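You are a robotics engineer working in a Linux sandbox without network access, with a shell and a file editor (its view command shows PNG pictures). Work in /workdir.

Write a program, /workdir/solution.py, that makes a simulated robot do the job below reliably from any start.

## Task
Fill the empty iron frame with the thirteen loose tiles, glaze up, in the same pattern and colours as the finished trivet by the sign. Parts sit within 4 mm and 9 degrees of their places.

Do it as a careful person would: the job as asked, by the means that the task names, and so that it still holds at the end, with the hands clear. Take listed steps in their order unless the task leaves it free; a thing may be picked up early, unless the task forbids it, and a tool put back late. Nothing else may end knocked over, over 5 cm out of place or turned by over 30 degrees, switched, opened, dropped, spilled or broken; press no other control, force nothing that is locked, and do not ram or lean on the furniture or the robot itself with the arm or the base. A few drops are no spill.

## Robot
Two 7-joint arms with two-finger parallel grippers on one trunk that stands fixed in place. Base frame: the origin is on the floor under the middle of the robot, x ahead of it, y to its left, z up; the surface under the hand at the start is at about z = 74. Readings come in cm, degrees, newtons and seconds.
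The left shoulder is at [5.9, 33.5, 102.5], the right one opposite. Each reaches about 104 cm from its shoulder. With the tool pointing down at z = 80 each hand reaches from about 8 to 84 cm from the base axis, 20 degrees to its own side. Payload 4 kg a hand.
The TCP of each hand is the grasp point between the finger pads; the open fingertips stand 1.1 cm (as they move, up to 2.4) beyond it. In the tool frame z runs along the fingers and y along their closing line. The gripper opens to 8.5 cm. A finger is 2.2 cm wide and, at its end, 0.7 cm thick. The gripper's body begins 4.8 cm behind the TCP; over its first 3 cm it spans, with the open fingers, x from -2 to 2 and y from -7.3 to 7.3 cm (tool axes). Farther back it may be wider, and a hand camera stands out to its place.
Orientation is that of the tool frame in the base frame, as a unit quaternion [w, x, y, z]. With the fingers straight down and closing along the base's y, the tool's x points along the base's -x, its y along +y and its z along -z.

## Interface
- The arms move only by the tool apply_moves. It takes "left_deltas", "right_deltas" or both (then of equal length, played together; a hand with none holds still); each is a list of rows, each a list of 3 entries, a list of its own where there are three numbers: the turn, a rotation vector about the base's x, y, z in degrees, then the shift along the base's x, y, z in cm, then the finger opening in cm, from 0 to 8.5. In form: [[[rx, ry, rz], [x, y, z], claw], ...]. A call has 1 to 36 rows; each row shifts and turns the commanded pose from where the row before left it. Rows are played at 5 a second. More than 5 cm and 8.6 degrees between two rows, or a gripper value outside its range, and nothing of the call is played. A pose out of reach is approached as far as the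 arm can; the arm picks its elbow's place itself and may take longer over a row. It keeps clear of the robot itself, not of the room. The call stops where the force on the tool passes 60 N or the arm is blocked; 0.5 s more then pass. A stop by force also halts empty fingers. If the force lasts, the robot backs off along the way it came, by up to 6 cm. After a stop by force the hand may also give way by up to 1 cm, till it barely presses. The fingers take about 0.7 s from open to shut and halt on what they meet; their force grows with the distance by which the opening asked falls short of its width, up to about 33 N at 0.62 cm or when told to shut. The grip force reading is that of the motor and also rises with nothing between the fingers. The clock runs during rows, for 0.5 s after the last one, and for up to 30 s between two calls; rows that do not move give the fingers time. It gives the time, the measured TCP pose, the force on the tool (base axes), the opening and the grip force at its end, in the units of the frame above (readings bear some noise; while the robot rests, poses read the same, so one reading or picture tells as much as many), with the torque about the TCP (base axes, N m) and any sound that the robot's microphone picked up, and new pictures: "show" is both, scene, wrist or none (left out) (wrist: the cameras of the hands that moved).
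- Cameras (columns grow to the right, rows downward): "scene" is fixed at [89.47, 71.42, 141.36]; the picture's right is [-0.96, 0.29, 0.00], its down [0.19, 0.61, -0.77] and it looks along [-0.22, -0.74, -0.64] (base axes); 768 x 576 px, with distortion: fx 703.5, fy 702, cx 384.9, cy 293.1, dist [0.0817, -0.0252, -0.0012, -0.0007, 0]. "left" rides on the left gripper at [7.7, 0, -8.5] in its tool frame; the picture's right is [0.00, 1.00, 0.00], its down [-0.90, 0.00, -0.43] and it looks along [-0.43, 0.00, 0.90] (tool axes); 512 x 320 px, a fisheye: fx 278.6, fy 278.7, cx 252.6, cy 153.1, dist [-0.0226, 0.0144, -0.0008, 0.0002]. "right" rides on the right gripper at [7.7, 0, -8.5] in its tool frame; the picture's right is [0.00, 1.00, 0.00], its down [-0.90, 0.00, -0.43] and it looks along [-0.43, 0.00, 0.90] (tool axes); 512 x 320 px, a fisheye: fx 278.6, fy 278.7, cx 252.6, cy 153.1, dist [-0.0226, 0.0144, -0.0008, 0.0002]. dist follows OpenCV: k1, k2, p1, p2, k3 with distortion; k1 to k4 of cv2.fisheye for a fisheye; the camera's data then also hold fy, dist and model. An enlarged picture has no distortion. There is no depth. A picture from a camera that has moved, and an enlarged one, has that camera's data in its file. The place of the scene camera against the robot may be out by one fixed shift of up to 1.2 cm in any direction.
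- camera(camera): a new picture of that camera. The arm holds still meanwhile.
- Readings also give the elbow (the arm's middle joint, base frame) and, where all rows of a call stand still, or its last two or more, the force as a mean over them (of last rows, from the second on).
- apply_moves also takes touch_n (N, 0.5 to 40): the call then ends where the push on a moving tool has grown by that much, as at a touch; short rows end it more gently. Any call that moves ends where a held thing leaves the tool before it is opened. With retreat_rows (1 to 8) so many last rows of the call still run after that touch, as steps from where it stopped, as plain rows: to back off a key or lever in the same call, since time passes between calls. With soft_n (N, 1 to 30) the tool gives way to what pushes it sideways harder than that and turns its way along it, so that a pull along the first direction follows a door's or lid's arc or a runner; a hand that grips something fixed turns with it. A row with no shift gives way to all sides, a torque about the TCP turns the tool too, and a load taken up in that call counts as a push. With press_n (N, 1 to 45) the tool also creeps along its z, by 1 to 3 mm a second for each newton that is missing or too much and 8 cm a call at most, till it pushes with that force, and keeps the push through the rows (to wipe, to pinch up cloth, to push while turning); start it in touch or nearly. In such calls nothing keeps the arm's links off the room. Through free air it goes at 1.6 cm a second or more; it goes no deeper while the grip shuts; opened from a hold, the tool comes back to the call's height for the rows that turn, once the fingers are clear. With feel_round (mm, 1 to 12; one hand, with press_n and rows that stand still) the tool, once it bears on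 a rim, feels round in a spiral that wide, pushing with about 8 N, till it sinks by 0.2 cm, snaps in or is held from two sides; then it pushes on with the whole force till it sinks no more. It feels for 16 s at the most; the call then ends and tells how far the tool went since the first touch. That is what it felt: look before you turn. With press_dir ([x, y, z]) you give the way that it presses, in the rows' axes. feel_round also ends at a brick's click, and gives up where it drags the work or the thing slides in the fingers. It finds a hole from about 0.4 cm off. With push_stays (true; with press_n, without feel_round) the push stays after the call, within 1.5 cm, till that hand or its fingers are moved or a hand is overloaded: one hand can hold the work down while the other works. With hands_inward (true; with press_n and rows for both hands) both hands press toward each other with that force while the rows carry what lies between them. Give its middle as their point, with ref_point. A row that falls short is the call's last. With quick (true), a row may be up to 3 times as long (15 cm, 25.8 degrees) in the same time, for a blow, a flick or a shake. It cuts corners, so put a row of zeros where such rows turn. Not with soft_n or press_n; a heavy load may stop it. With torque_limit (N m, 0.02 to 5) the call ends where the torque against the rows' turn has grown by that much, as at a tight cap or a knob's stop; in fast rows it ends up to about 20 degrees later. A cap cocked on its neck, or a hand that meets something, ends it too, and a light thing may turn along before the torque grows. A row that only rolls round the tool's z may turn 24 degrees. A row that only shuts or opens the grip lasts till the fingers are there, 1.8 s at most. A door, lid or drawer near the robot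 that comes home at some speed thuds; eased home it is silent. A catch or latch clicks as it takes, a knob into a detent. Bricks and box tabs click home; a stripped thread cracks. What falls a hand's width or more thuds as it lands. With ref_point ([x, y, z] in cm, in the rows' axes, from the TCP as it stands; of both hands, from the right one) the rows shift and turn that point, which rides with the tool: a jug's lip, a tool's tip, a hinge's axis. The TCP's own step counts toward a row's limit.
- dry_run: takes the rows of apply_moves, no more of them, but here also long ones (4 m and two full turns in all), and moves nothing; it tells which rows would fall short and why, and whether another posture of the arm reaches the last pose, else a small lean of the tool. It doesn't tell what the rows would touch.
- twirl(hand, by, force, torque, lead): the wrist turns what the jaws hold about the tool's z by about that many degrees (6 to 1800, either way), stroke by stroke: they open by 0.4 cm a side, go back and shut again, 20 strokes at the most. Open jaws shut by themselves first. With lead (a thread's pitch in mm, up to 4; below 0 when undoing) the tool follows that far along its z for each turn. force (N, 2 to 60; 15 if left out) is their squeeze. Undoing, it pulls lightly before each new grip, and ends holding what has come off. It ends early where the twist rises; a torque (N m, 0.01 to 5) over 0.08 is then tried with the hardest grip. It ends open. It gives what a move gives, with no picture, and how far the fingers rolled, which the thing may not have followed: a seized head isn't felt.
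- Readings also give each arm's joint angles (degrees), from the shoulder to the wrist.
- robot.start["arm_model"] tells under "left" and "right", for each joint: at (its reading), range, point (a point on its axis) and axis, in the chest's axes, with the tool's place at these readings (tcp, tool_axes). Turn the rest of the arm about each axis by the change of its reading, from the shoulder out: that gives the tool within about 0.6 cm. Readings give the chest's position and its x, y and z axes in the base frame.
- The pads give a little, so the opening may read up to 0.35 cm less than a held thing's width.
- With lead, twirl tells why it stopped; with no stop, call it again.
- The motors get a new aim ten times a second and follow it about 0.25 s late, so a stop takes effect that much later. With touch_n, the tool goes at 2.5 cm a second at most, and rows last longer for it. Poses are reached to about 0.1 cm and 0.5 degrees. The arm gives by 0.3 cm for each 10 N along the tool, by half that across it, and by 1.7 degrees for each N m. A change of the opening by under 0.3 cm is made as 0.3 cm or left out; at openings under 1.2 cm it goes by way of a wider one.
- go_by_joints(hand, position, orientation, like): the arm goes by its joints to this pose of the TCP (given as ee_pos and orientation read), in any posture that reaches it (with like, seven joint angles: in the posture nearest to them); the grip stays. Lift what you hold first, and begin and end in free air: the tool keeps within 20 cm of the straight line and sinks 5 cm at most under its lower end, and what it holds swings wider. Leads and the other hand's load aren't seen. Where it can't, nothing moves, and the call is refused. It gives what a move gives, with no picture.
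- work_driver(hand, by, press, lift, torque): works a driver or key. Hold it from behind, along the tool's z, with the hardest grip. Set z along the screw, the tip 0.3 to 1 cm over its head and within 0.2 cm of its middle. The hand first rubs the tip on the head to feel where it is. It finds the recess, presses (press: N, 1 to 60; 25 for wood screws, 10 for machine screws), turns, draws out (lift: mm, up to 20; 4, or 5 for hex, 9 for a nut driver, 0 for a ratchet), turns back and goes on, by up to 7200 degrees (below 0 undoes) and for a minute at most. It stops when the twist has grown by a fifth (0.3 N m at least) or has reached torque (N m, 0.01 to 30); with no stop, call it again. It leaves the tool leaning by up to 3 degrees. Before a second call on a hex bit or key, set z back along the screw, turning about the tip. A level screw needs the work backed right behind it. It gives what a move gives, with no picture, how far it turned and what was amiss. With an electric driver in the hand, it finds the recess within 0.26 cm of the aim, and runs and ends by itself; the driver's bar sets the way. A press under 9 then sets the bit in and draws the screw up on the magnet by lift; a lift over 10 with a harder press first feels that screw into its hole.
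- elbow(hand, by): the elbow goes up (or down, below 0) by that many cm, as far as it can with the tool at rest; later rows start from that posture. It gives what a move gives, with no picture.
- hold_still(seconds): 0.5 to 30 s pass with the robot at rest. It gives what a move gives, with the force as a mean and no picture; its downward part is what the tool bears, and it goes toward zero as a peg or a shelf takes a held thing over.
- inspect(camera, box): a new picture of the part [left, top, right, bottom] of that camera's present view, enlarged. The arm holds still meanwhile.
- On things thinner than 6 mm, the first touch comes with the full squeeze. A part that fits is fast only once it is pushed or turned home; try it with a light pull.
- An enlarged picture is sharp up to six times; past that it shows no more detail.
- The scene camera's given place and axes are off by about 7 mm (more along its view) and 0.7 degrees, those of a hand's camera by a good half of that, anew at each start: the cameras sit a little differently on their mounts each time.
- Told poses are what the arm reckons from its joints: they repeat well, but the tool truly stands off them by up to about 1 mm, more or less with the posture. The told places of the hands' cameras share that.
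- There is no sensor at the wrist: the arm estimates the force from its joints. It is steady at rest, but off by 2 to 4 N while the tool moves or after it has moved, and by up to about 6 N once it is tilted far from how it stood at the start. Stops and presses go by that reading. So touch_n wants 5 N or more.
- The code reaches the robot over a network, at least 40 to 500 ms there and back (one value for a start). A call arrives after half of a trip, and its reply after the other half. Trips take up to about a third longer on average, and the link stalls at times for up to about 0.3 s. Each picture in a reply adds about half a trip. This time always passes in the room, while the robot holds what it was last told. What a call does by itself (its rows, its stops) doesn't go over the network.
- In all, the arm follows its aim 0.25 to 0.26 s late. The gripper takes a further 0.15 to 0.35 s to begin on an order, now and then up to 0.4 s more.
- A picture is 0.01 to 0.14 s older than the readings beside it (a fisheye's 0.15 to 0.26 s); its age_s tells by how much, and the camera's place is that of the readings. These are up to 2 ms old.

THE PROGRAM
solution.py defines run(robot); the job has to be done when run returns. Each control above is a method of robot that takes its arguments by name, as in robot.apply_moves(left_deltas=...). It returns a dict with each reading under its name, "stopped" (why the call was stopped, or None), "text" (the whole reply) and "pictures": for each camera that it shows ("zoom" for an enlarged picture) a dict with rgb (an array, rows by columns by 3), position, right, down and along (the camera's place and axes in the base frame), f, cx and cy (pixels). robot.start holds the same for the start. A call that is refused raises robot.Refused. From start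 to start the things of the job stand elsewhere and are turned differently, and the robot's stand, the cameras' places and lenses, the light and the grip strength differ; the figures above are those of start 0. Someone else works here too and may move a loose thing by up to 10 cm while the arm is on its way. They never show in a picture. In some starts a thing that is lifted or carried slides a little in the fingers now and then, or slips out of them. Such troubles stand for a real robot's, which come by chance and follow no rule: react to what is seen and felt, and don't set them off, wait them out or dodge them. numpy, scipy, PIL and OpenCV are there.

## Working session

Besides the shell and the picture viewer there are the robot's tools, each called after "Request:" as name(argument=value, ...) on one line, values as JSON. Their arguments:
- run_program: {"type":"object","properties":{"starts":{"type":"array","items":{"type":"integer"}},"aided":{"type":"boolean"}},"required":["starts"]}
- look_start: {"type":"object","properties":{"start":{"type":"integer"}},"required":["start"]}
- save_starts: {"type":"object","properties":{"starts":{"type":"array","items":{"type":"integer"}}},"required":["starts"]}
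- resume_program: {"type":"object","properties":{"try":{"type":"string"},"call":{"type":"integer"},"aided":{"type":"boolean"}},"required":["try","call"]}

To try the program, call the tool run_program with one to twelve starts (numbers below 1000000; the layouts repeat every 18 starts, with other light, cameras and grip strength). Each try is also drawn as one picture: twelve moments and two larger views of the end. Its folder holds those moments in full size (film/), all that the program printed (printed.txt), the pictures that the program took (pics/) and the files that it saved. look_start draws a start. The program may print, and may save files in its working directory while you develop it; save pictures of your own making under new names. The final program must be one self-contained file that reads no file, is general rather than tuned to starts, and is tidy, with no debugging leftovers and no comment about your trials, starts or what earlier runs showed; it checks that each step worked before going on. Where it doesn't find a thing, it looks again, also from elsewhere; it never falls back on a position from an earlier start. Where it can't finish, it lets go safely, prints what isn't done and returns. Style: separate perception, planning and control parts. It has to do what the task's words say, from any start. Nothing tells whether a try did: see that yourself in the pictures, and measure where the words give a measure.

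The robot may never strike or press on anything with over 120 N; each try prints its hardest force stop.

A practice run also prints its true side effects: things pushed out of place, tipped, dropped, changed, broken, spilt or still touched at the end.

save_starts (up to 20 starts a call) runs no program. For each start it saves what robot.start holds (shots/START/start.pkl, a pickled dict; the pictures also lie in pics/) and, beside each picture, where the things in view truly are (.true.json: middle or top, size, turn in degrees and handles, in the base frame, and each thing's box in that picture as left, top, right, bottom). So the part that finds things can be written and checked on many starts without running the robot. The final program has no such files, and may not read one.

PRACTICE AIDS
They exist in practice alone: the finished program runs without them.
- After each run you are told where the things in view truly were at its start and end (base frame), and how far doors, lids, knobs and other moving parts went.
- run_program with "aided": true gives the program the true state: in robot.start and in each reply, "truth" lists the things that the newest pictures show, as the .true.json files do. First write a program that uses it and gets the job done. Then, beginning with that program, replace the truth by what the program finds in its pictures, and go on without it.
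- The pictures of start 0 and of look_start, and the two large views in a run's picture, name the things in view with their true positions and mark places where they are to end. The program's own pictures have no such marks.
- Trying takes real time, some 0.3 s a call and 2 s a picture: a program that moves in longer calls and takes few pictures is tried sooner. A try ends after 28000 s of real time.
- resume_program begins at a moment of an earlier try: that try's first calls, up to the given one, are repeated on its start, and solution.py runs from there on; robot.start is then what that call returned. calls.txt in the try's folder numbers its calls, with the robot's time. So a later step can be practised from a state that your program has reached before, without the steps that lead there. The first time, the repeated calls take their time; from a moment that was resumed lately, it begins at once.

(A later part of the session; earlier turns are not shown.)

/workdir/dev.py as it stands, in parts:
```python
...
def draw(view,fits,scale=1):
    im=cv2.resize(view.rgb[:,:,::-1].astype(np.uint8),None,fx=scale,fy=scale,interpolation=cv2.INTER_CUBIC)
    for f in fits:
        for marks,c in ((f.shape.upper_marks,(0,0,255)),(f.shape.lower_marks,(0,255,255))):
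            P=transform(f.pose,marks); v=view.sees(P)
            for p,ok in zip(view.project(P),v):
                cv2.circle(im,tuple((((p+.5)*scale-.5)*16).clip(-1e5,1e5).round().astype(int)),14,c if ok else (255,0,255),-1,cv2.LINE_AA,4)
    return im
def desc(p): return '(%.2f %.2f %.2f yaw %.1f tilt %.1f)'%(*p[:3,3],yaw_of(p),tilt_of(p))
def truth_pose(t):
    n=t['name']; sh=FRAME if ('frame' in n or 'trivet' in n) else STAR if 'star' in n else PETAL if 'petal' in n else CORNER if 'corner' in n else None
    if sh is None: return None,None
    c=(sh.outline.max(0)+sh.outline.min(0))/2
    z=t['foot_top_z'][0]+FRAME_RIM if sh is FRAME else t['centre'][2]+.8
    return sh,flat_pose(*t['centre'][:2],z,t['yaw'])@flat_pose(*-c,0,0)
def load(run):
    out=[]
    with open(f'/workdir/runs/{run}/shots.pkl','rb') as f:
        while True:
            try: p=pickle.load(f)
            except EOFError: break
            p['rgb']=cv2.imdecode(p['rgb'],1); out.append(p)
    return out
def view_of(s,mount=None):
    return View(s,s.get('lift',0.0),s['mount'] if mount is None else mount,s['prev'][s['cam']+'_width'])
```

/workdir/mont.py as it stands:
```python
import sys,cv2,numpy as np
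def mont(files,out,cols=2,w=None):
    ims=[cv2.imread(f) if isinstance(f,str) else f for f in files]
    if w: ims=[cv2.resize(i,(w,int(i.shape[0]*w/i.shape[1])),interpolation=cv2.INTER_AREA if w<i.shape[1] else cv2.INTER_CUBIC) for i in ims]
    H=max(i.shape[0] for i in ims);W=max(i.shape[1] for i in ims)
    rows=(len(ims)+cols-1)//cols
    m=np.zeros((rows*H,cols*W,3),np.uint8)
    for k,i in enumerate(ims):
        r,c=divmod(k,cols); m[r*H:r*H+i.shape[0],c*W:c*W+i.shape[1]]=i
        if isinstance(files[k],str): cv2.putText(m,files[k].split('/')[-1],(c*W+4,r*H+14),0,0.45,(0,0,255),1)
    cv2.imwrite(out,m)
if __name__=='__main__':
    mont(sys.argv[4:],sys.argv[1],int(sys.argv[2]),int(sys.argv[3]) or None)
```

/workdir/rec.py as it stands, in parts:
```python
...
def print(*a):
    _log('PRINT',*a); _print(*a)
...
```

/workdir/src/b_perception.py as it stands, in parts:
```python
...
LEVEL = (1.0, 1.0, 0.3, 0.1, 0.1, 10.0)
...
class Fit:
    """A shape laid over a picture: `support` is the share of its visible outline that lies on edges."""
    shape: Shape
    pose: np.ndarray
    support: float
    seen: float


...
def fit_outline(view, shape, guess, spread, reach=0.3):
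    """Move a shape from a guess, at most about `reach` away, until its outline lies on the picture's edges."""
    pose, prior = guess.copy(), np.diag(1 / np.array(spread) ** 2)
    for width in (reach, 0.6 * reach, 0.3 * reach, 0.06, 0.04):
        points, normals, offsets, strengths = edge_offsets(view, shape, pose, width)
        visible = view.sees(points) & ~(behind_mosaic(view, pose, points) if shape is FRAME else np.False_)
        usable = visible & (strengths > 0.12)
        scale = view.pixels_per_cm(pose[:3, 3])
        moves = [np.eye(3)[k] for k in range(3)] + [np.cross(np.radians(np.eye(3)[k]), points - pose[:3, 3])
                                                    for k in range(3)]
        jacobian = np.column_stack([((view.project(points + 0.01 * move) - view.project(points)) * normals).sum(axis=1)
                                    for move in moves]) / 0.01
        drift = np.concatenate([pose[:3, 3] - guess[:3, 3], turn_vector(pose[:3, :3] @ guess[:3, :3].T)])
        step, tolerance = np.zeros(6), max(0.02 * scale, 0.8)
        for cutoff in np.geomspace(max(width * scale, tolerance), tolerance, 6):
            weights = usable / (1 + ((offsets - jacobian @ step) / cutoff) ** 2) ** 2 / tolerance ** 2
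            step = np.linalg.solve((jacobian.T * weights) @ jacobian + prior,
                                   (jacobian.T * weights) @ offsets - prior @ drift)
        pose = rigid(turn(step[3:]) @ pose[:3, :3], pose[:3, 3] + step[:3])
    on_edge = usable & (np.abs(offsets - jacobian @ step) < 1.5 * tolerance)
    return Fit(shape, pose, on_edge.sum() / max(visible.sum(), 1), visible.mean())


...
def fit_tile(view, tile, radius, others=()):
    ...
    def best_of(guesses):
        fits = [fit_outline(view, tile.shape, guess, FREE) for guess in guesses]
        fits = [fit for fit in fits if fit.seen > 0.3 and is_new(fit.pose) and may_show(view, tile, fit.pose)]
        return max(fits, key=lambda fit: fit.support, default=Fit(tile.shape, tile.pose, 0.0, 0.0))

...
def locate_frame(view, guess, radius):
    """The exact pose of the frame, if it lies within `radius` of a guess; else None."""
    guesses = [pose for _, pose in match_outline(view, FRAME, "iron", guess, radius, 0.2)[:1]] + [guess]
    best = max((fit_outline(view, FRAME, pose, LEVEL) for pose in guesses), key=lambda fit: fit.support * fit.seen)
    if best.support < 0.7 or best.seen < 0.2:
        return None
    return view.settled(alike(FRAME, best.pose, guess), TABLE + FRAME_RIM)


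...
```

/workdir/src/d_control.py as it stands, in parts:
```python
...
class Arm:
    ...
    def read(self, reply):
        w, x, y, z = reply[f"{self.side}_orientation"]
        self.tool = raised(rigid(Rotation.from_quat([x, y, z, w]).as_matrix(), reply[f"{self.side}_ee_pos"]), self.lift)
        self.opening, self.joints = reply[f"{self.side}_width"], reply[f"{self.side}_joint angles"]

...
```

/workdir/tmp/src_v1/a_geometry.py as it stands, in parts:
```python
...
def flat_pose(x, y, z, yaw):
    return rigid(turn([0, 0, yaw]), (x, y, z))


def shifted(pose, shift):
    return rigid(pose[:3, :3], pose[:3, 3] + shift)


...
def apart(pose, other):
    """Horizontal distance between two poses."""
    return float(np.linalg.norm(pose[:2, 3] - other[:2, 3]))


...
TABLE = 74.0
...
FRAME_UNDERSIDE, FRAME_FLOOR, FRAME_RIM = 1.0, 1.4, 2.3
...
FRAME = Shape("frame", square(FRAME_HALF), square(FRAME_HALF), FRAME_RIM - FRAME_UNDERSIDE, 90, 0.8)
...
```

```bash
cd /workdir && cat > t22.py <<'E'
from dev import *
import re
ims=[]
for run in ('009_start3','009_start5','009_start7','009_start9','009_start13','009_start14','008_start0','008_start1','008_start2','008_start10'):
    S=load(run); L=open(f'runs/{run}/log.txt').read().split('\n'); E={}
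    for n,l in enumerate(L):
        m=re.search(r'picture (\d+) (look_down<)?measure_frame',l)
        if m:
            q=re.search(r'locate_frame \((\S+) (\S+) (\S+) yaw (\S+)',L[n+1])
            if not q: continue
            s=S[int(m.group(1))]; fr=flat_pose(*map(float,q.groups())); tf=[t for t in s['truth'] if t['name']=='empty iron frame'][0]
            E.setdefault(s['cam']+' frame',[]).append(fr[:2,3]-tf['centre'][:2])
            if run=='009_start7' and len(ims)<2: v=view_of(s); ims.append(draw(v,[Fit(FRAME,fr,0,0)],1.5))
        m=re.search(r'picture (\d+) pick',l)
        if m:
            q=re.search(r'locate_tile (blue|green) petal \((\S+) (\S+) (\S+) yaw (\S+)',L[n+1])
            if not q: continue
            s=S[int(m.group(1))]; p=flat_pose(*map(float,q.groups()[1:]))
            t=min((truth_pose(t)[1] for t in s['truth'] if 'petal' in t['name']),key=lambda t:apart(t,p))
            E.setdefault(s['cam']+' pick',[]).append(p[:2,3]-t[:2,3])
    print(run,{k:np.median(v,0).round(2).tolist() for k,v in sorted(E.items())})
    for l in L:
        if 'solve_mount' in l: print(l)
mont(ims,'tmp/m.png',2,768)
E
python3 t22.py
```

```text
009_start3 {'left frame': [-0.17, -0.04], 'left pick': [-0.17, -0.06], 'right frame': [0.0, 0.03], 'right pick': [0.08, 0.04]}
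    solve_mount [-0.17  0.27 -0.2 ] [ 0.28  0.53 -0.15] worst 0.8
    solve_mount [ 0.11  0.04 -0.25] [-0.05 -0.39  0.03] worst 2.1
009_start5 {'left frame': [-0.13, 0.11], 'right frame': [0.11, 0.01]}
    solve_mount [-0.02  0.04 -0.01] [-0.08  0.28  0.37] worst 1.7
    solve_mount [0.2  0.06 0.02] [ 0.03  0.04 -0.04] worst 1.8
009_start7 {'left frame': [-0.03, 0.15], 'right frame': [0.53, 0.04]}
    solve_mount [-0.22 -0.03 -0.43] [ 0.24 -0.09 -0.33] worst 1.1
    solve_mount [ 0.07 -0.02 -0.51] [-0.03 -0.69 -0.08] worst 1.3
009_start9 {'left frame': [-0.03, -0.1], 'left pick': [-0.06, -0.09], 'right frame': [0.14, -0.12], 'right pick': [0.11, -0.06]}
    solve_mount [-0.12 -0.18 -0.43] [-0.19 -0.34  0.33] worst 1.6
    solve_mount [-0.06 -0.04 -0.06] [-0.28  0.28  0.28] worst 2.4
009_start13 {'left frame': [0.05, 0.03], 'left pick': [0.08, 0.07], 'right frame': [-0.2, -0.05], 'right pick': [-0.21, -0.06]}
    solve_mount [-0.08  0.07 -0.06] [-0.02  0.2   0.28] worst 2.1
    solve_mount [-0.1   0.19  0.56] [-0.03 -0.22  0.11] worst 2.8
009_start14 {'left frame': [0.17, 0.13], 'left pick': [0.14, 0.09], 'right frame': [-0.05, 0.12], 'right pick': [-0.04, 0.04]}
    solve_mount [ 0.43 -0.03  0.59] [0.14 0.53 0.23] worst 2.2
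    solve_mount [ 0.08 -0.22 -0.03] [ 0.13 -0.17  0.12] worst 1.6
008_start0 {'left frame': [-0.16, -0.02], 'left pick': [-0.17, -0.03], 'right frame': [0.01, -0.01], 'right pick': [-0.01, 0.0]}
    solve_mount [ 0.23 -0.39  0.42] [-0.28 -0.24  0.08] worst 1.9
    solve_mount [ 0.16 -0.07  0.22] [-0.26  0.11  0.13] worst 2.1
008_start1 {'left frame': [-0.1, 0.17], 'left pick': [-0.05, 0.1], 'right frame': [-0.03, 0.01], 'right pick': [0.05, 0.01]}
    solve_mount [ 0.09  0.02 -0.51] [0.26 0.31 0.2 ] worst 1.3
    solve_mount [-0.17 -0.32  0.49] [-0.11  0.38  0.24] worst 2.2
008_start2 {'left frame': [0.13, 0.02], 'left pick': [0.08, -0.02], 'right frame': [-0.06, 0.04], 'right pick': [-0.07, 0.04]}
    solve_mount [-0.41 -0.63 -0.04] [-0.13 -0.07  0.2 ] worst 1.9
    solve_mount [-0.01  0.05 -0.84] [-0.05 -0.27 -0.01] worst 1.4
008_start10 {'left frame': [-0.05, -0.18], 'left pick': [-0.06, -0.18], 'right frame': [0.04, 0.06]}
    solve_mount [-0.16 -0.21  0.44] [ 0.76 -0.49  0.1 ] worst 37.0
    solve_mount [-0.26 -0.35  0.61] [ 0.33 -0.21  0.04] worst 1.7
    solve_mount [-0.   -0.06  0.29] [ 0.1  -0.   -0.35] worst 2.1
```

View /workdir/tmp/m.png

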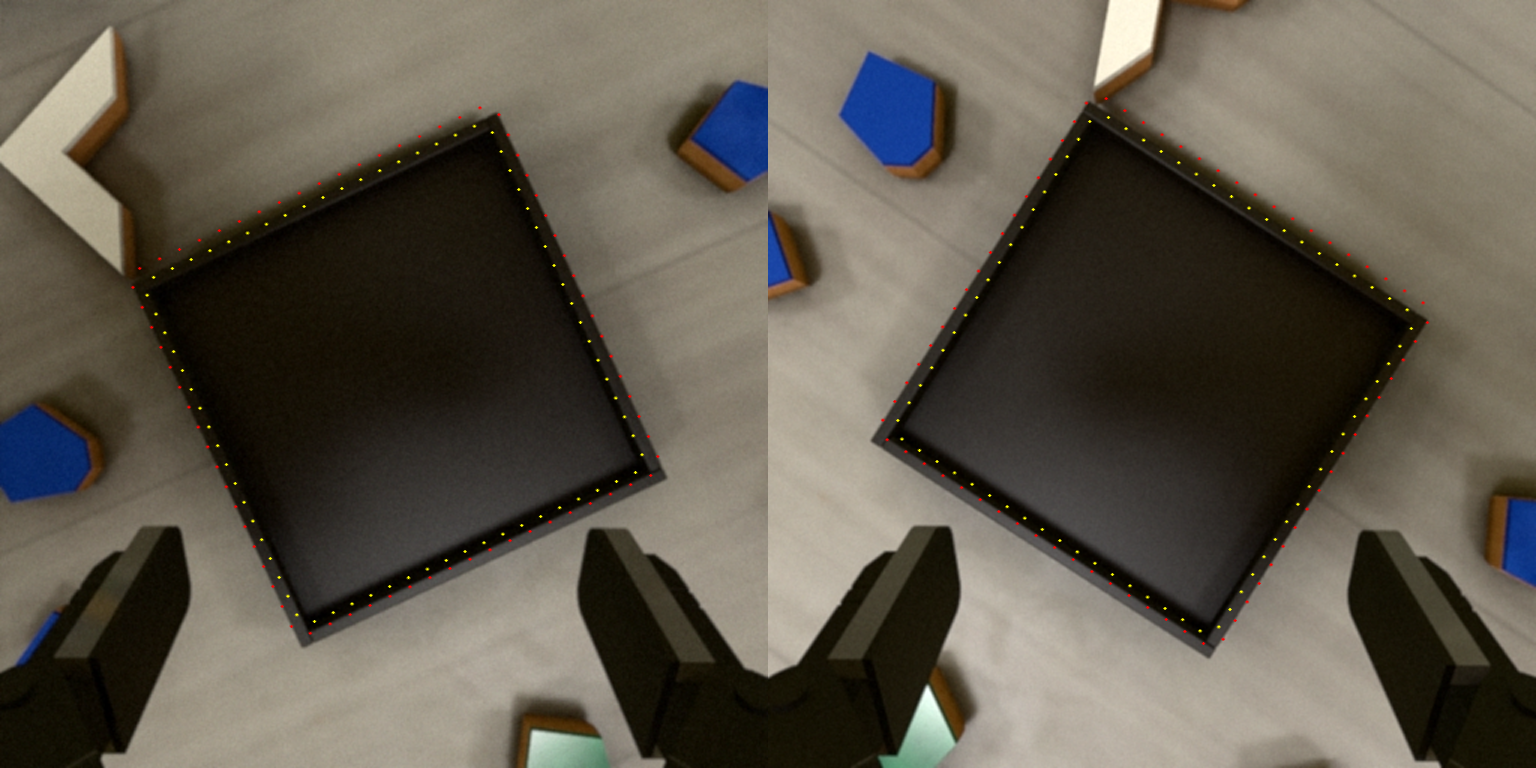

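```bash
cd /workdir && python3 - <<'E'
p='/workdir/src/b_perception.py'; s=open(p).read()
s=s.replace('''    """A shape laid over a picture: `support` is the share of its visible outline that lies on edges."""
    shape: Shape
    pose: np.ndarray
    support: float
    seen: float
''','''    """A shape laid over a picture: the share of its outline that is `seen`, the share of that which lies on edges,
    and the same weighted by their strength."""
    shape: Shape
    pose: np.ndarray
    seen: float = 0.0
    support: float = 0.0
    strength: float = 0.0
''')
s=s.replace('''    return Fit(shape, pose, on_edge.sum() / max(visible.sum(), 1), visible.mean())''','''    count = max(visible.sum(), 1)
    return Fit(shape, pose, visible.mean(), on_edge.sum() / count, strengths[on_edge].sum() / count)''')
s=s.replace("default=Fit(tile.shape, tile.pose, 0.0, 0.0)","default=Fit(tile.shape, tile.pose)")
s=s.replace('''    best = max((fit_outline(view, FRAME, pose, LEVEL) for pose in guesses), key=lambda fit: fit.support * fit.seen)
    if best.support < 0.7 or best.seen < 0.2:
''','''    fits = [fit_outline(view, FRAME, pose, LEVEL, reach) for pose in guesses for reach in (0.3, 0.9)]
    best = max(fits, key=lambda fit: fit.strength * fit.seen)
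    if best.support < 0.7 or best.seen < 0.2 or abs(best.pose[2, 3] - TABLE - FRAME_RIM) > 0.5:
''')
open(p,'w').write(s)
E
cat > t23.py <<'E'
from dev import *
import re,sys
rng=np.random.default_rng(0); _f=fit_outline; fits=[]
def fit_outline(*a,**k):
    r=_f(*a,**k); fits.append(r); return r
import dev; dev.fit_outline=fit_outline
for run in sys.argv[1:]:
    S=load(run); E={}; Z=[]; G=[]
    for k,s in enumerate(S):
        if 'measure_frame' in s['chain'][:3]:
            tf=[truth_pose(t)[1] for t in s['truth'] if t['name']=='empty iron frame'][0]
            v=view_of(s); fits.clear()
            fr=locate_frame(v,shifted(tf,[*rng.uniform(-.6,.6,2),0]),1.0)
            if fr is None: print(run,k,'None',[(desc(f.pose),round(f.support,2)) for f in fits]); continue
            b=max(fits,key=lambda f:f.strength*f.seen); Z.append(b.pose[2,3]-76.3)
            G+=[b.strength-f.strength for f in fits if apart(f.pose,b.pose)>.12]
            E.setdefault(s['cam'],[]).append(fr[:2,3]-tf[:2,3])
    print(run,{k:(len(v),np.median(v,0).round(2).tolist(),np.abs(v-np.median(v,0)).max().round(2)) for k,v in sorted(E.items())},'z',np.round([min(Z),max(Z)],2),'gap',np.round(min(G,default=9),2))
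E
python3 t23.py 009_start3 009_start5 009_start7 009_start9 009_start13 009_start14 008_start0 008_start1 008_start2 008_start10 | sed 's/np.float64//g'
```

```text
009_start3 {'left': (22, [-0.17, -0.04], (0.03)), 'right': (6, [0.01, 0.03], (0.02))} z [-0.11  0.03] gap 0.05
009_start5 {'left': (16, [-0.13, 0.11], (0.04)), 'right': (15, [0.11, 0.01], (0.04))} z [-0.11  0.03] gap 0.04
009_start7 {'left': (16, [-0.03, 0.15], (0.41)), 'right': (5, [0.14, 0.03], (0.4))} z [-0.07  0.01] gap 0.0
009_start9 {'left': (21, [-0.03, -0.1], (0.38)), 'right': (11, [0.13, -0.12], (0.07))} z [-0.15  0.03] gap 0.0
009_start13 {'left': (17, [0.05, 0.03], (0.12)), 'right': (6, [-0.22, -0.05], (0.03))} z [-0.17 -0.03] gap 0.05
009_start14 {'left': (15, [0.17, 0.13], (0.03)), 'right': (18, [-0.06, 0.12], (0.04))} z [-0.09 -0.01] gap 0.03
008_start0 {'left': (9, [-0.16, -0.02], (0.04)), 'right': (6, [0.0, -0.01], (0.05))} z [-0.12 -0.01] gap 0.08
008_start1 {'left': (8, [-0.1, 0.17], (0.05)), 'right': (6, [-0.03, 0.01], (0.04))} z [-0.16 -0.06] gap 0.25
008_start2 {'left': (10, [0.13, 0.02], (0.04)), 'right': (9, [-0.06, 0.04], (0.04))} z [-0.18 -0.03] gap 0.09
008_start10 {'left': (12, [-0.05, -0.19], (0.04)), 'right': (6, [0.04, 0.05], (0.03))} z [-0.12 -0.05] gap 0.2
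```

```bash
cd /workdir && ls && wc -l src/*.py && cat src/a_geometry.py
```

```text
__pycache__
bench_make.py
build.sh
dev.py
e2.py
e3.py
e4.py
explib.py
geo.py
geo2.py
geo3.py
mont.py
pics
rec.py
runs
shots
solution.py
src
start0
sumlog.sh
t1.py
t10.py
t11.py
t12.py
t13.py
t14.py
t15.py
t16.py
t17.py
t18.py
t19.py
t2.py
t20.py
t21.py
t22.py
t23.py
t3.py
t4.py
t5.py
t6.py
t7.py
t8.py
t9.py
tmp
  197 src/a_geometry.py
  381 src/b_perception.py
  237 src/c_planning.py
  117 src/d_control.py
  346 src/e_job.py
 1278 total
"""Fill the empty iron frame with the thirteen loose tiles, in the pattern of the finished trivet.

Lengths are in cm and angles in degrees. A pose is a 4 x 4 matrix in the base frame.
The file has five parts: geometry, perception, planning, control and the job itself.
"""
import collections
import functools
import itertools
from dataclasses import dataclass, field, replace

import cv2
import numpy as np
from scipy.ndimage import gaussian_filter1d, maximum_filter, maximum_filter1d
from scipy.optimize import least_squares, linear_sum_assignment
from scipy.spatial.transform import Rotation

# ======================================================================================
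# Geometry: poses, the parts and the hand
# ======================================================================================


def rigid(rotation=None, position=(0.0, 0.0, 0.0)):
    pose = np.eye(4)
    if rotation is not None:
        pose[:3, :3] = rotation
    pose[:3, 3] = position
    return pose


def turn(rotation_vector):
    return Rotation.from_rotvec(rotation_vector, degrees=True).as_matrix()


def turn_vector(rotation):
    return Rotation.from_matrix(rotation).as_rotvec(degrees=True)


def flat_pose(x, y, z, yaw):
    return rigid(turn([0, 0, yaw]), (x, y, z))


def shifted(pose, shift):
    return rigid(pose[:3, :3], pose[:3, 3] + shift)


def raised(pose, height):
    return shifted(pose, [0.0, 0.0, height])


def transform(pose, points):
    return np.asarray(points, float) @ pose[:3, :3].T + pose[:3, 3]


def yaw_of(pose):
    return np.degrees(np.arctan2(pose[1, 0] - pose[0, 1], pose[0, 0] + pose[1, 1]))


def tilt_of(pose):
    return np.degrees(np.arccos(np.clip(pose[2, 2], -1.0, 1.0)))


def levelled(pose, z):
    return flat_pose(pose[0, 3], pose[1, 3], z, yaw_of(pose))


def wrap(angle, period=360.0):
    return (angle + period / 2) % period - period / 2


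def apart(pose, other):
    """Horizontal distance between two poses."""
    return float(np.linalg.norm(pose[:2, 3] - other[:2, 3]))


def polar(radius, angle):
    return radius * np.array([np.cos(np.radians(angle)), np.sin(np.radians(angle))])


def at_height(points, z):
    return np.column_stack([points, np.full(len(points), z)])


def inset(outline, distance):
    """A counter-clockwise outline with each side moved inward."""
    sides = np.roll(outline, -1, axis=0) - outline
    inward = sides[:, ::-1] * [-1, 1] / np.linalg.norm(sides, axis=1)[:, None]
    before = np.roll(inward, 1, axis=0)
    return outline + distance * (inward + before) / (1 + (inward * before).sum(axis=1))[:, None]


# Each arm shifts its readings so that the table, which it finds by touch, lies at this height.
TABLE = 74.0

# The pattern is an eight-fold rosette in a square. Heights count from the table.
PATTERN_HALF = 7.0
STAR_RADIUS = 2.8
JOINT = 0.12
TILE_HEIGHT = 1.6
GLAZE_HEIGHT, GLAZE_BEVEL = 0.2, 0.05
FRAME_HALF, RIM_WIDTH = 7.56, 0.5
FRAME_UNDERSIDE, FRAME_FLOOR, FRAME_RIM = 1.0, 1.4, 2.3
MOSAIC_TOP = FRAME_FLOOR + TILE_HEIGHT


class Shape:
    """A flat part, with its origin in its top face. `upper` and `lower` are its two sharpest rims."""

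    def __init__(self, name, outline, upper, band, period, spacing):
        self.name, self.outline, self.period = name, outline, period
        self.upper, self.lower = at_height(upper, 0.0), at_height(outline, -band)
        self.radius = np.linalg.norm(outline, axis=1).max()
        marks = []
        for start, end, low in zip(self.upper, np.roll(self.upper, -1, axis=0), self.lower):
            length = np.linalg.norm(end - start)
            along = (end - start) / length
            count = max(2, int(length / spacing))
            for place in 0.12 + (np.arange(count) + 0.5) * (length - 0.24) / count:
                point = start + place * along
                marks.append((point, low + along * ((point - low) @ along), along, (length - 0.24) / count))
        self.upper_marks, self.lower_marks, self.mark_directions, self.mark_lengths = map(np.array, zip(*marks))


def tile_shape(name, cell, origin, period):
    outline = inset(np.array(cell), JOINT / 2) - origin
    return Shape(name, outline, inset(outline, GLAZE_BEVEL), GLAZE_HEIGHT, period, 0.4)


def square(half):
    return half * np.array([[1.0, 1.0], [-1.0, 1.0], [-1.0, -1.0], [1.0, -1.0]])


NOTCH_RATIO = np.cos(np.pi / 4) / np.cos(np.pi / 8)
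PETAL_ORIGIN, CORNER_ORIGIN = np.array([4.45, 0.0]), np.array([4.8, 4.8])
STAR = tile_shape("star", [polar(STAR_RADIUS * (1 if k % 2 else NOTCH_RATIO), 22.5 * k) for k in range(16)], 0.0, 45)
PETAL = tile_shape("petal", [polar(STAR_RADIUS * NOTCH_RATIO, 0), polar(STAR_RADIUS, -22.5),
                             polar(PATTERN_HALF * NOTCH_RATIO, -22.5), polar(PATTERN_HALF, 0),
                             polar(PATTERN_HALF * NOTCH_RATIO, 22.5), polar(STAR_RADIUS, 22.5)], PETAL_ORIGIN, 360)
CORNER = tile_shape("corner", [(PATTERN_HALF, PATTERN_HALF), polar(PATTERN_HALF, 90),
                               polar(PATTERN_HALF * NOTCH_RATIO, 67.5), polar(PATTERN_HALF, 45),
                               polar(PATTERN_HALF * NOTCH_RATIO, 22.5), polar(PATTERN_HALF, 0)], CORNER_ORIGIN, 360)
FRAME = Shape("frame", square(FRAME_HALF), square(FRAME_HALF), FRAME_RIM - FRAME_UNDERSIDE, 90, 0.8)
TILE_KINDS = ((CORNER, "white"), (STAR, "yellow"), (PETAL, "blue"), (PETAL, "green"))


def place_in_frame(origin, yaw):
    return flat_pose(0, 0, MOSAIC_TOP - FRAME_RIM, yaw) @ flat_pose(*origin, 0, 0)


def within_frame(frame, pose, margin=0.0):
    """Whether a pose lies over a frame."""
    return np.abs(transform(np.linalg.inv(frame), pose[:3, 3])[:2]).max() < FRAME_HALF + margin


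def alike(shape, pose, other):
    """Of the poses in which a shape looks as it does in `pose`, the one nearest to `other`."""
    yaw = yaw_of(np.linalg.inv(pose) @ other)
    return pose @ flat_pose(0, 0, 0, yaw - wrap(yaw, shape.period))


PAD_HALF = 1.1
CAMERA_IN_TOOL = rigid(turn([0, -25.45, 0]) @ turn([0, 0, 90]), (7.7, 0.0, -8.5))


def fingertip_depth(opening):
    """How far the fingertips stand beyond the TCP."""
    return float(np.interp(opening, [0, 2, 3, 4, 5, 6, 8.5], [2.37, 2.36, 2.33, 2.22, 2.08, 1.87, 1.05]))


def tool_rotation(heading, lean):
    """Fingers down and closing level; `heading` is the camera's side, toward which the fingers lean."""
    return turn([0, 0, heading]) @ turn([0, -lean, 0]) @ turn([180, 0, 0])


def tool_for_eye(eye, heading, lean):
    """The pose of the tool that puts its camera at a point."""
    rotation = tool_rotation(heading, lean)
    return rigid(rotation, np.asarray(eye) - rotation @ CAMERA_IN_TOOL[:3, 3])


def heading_of(tool):
    return np.degrees(np.arctan2(tool[0, 1], -tool[1, 1]))


def hand_boxes(opening):
    """Boxes (low corner, high corner) in the tool frame that hold the fingers and the gripper's body."""
    tip, gap = fingertip_depth(opening), opening / 2
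    boxes = [((-3.8, -4.3, -14.0), (3.8, 4.3, -6.5)), ((-2.0, -7.3, -9.0), (2.0, 7.3, -4.8)),
             ((-6.7, -3.0, -14.0), (-3.8, 3.0, -8.8))]
    for x, inner, outer, near, far in ((1.15, gap + 0.05, gap + 0.8, tip - 4.0, tip),
                                       (1.2, gap + 0.6, gap + 1.4, tip - 4.0, tip - 1.3),
                                       (1.5, gap + 0.05, gap + 1.7, -7.0, tip - 3.5),
                                       (2.0, min(gap, 0.6 * gap + 0.6), gap + 2.9, -7.0, tip - 4.7),
                                       (1.6, gap + 2.0, min(gap + 5.0, 7.3), -7.0, tip - 5.6)):
        boxes += [((-x, inner, near), (x, outer, far)), ((-x, -outer, near), (x, -inner, far))]
    return np.array(boxes)
```

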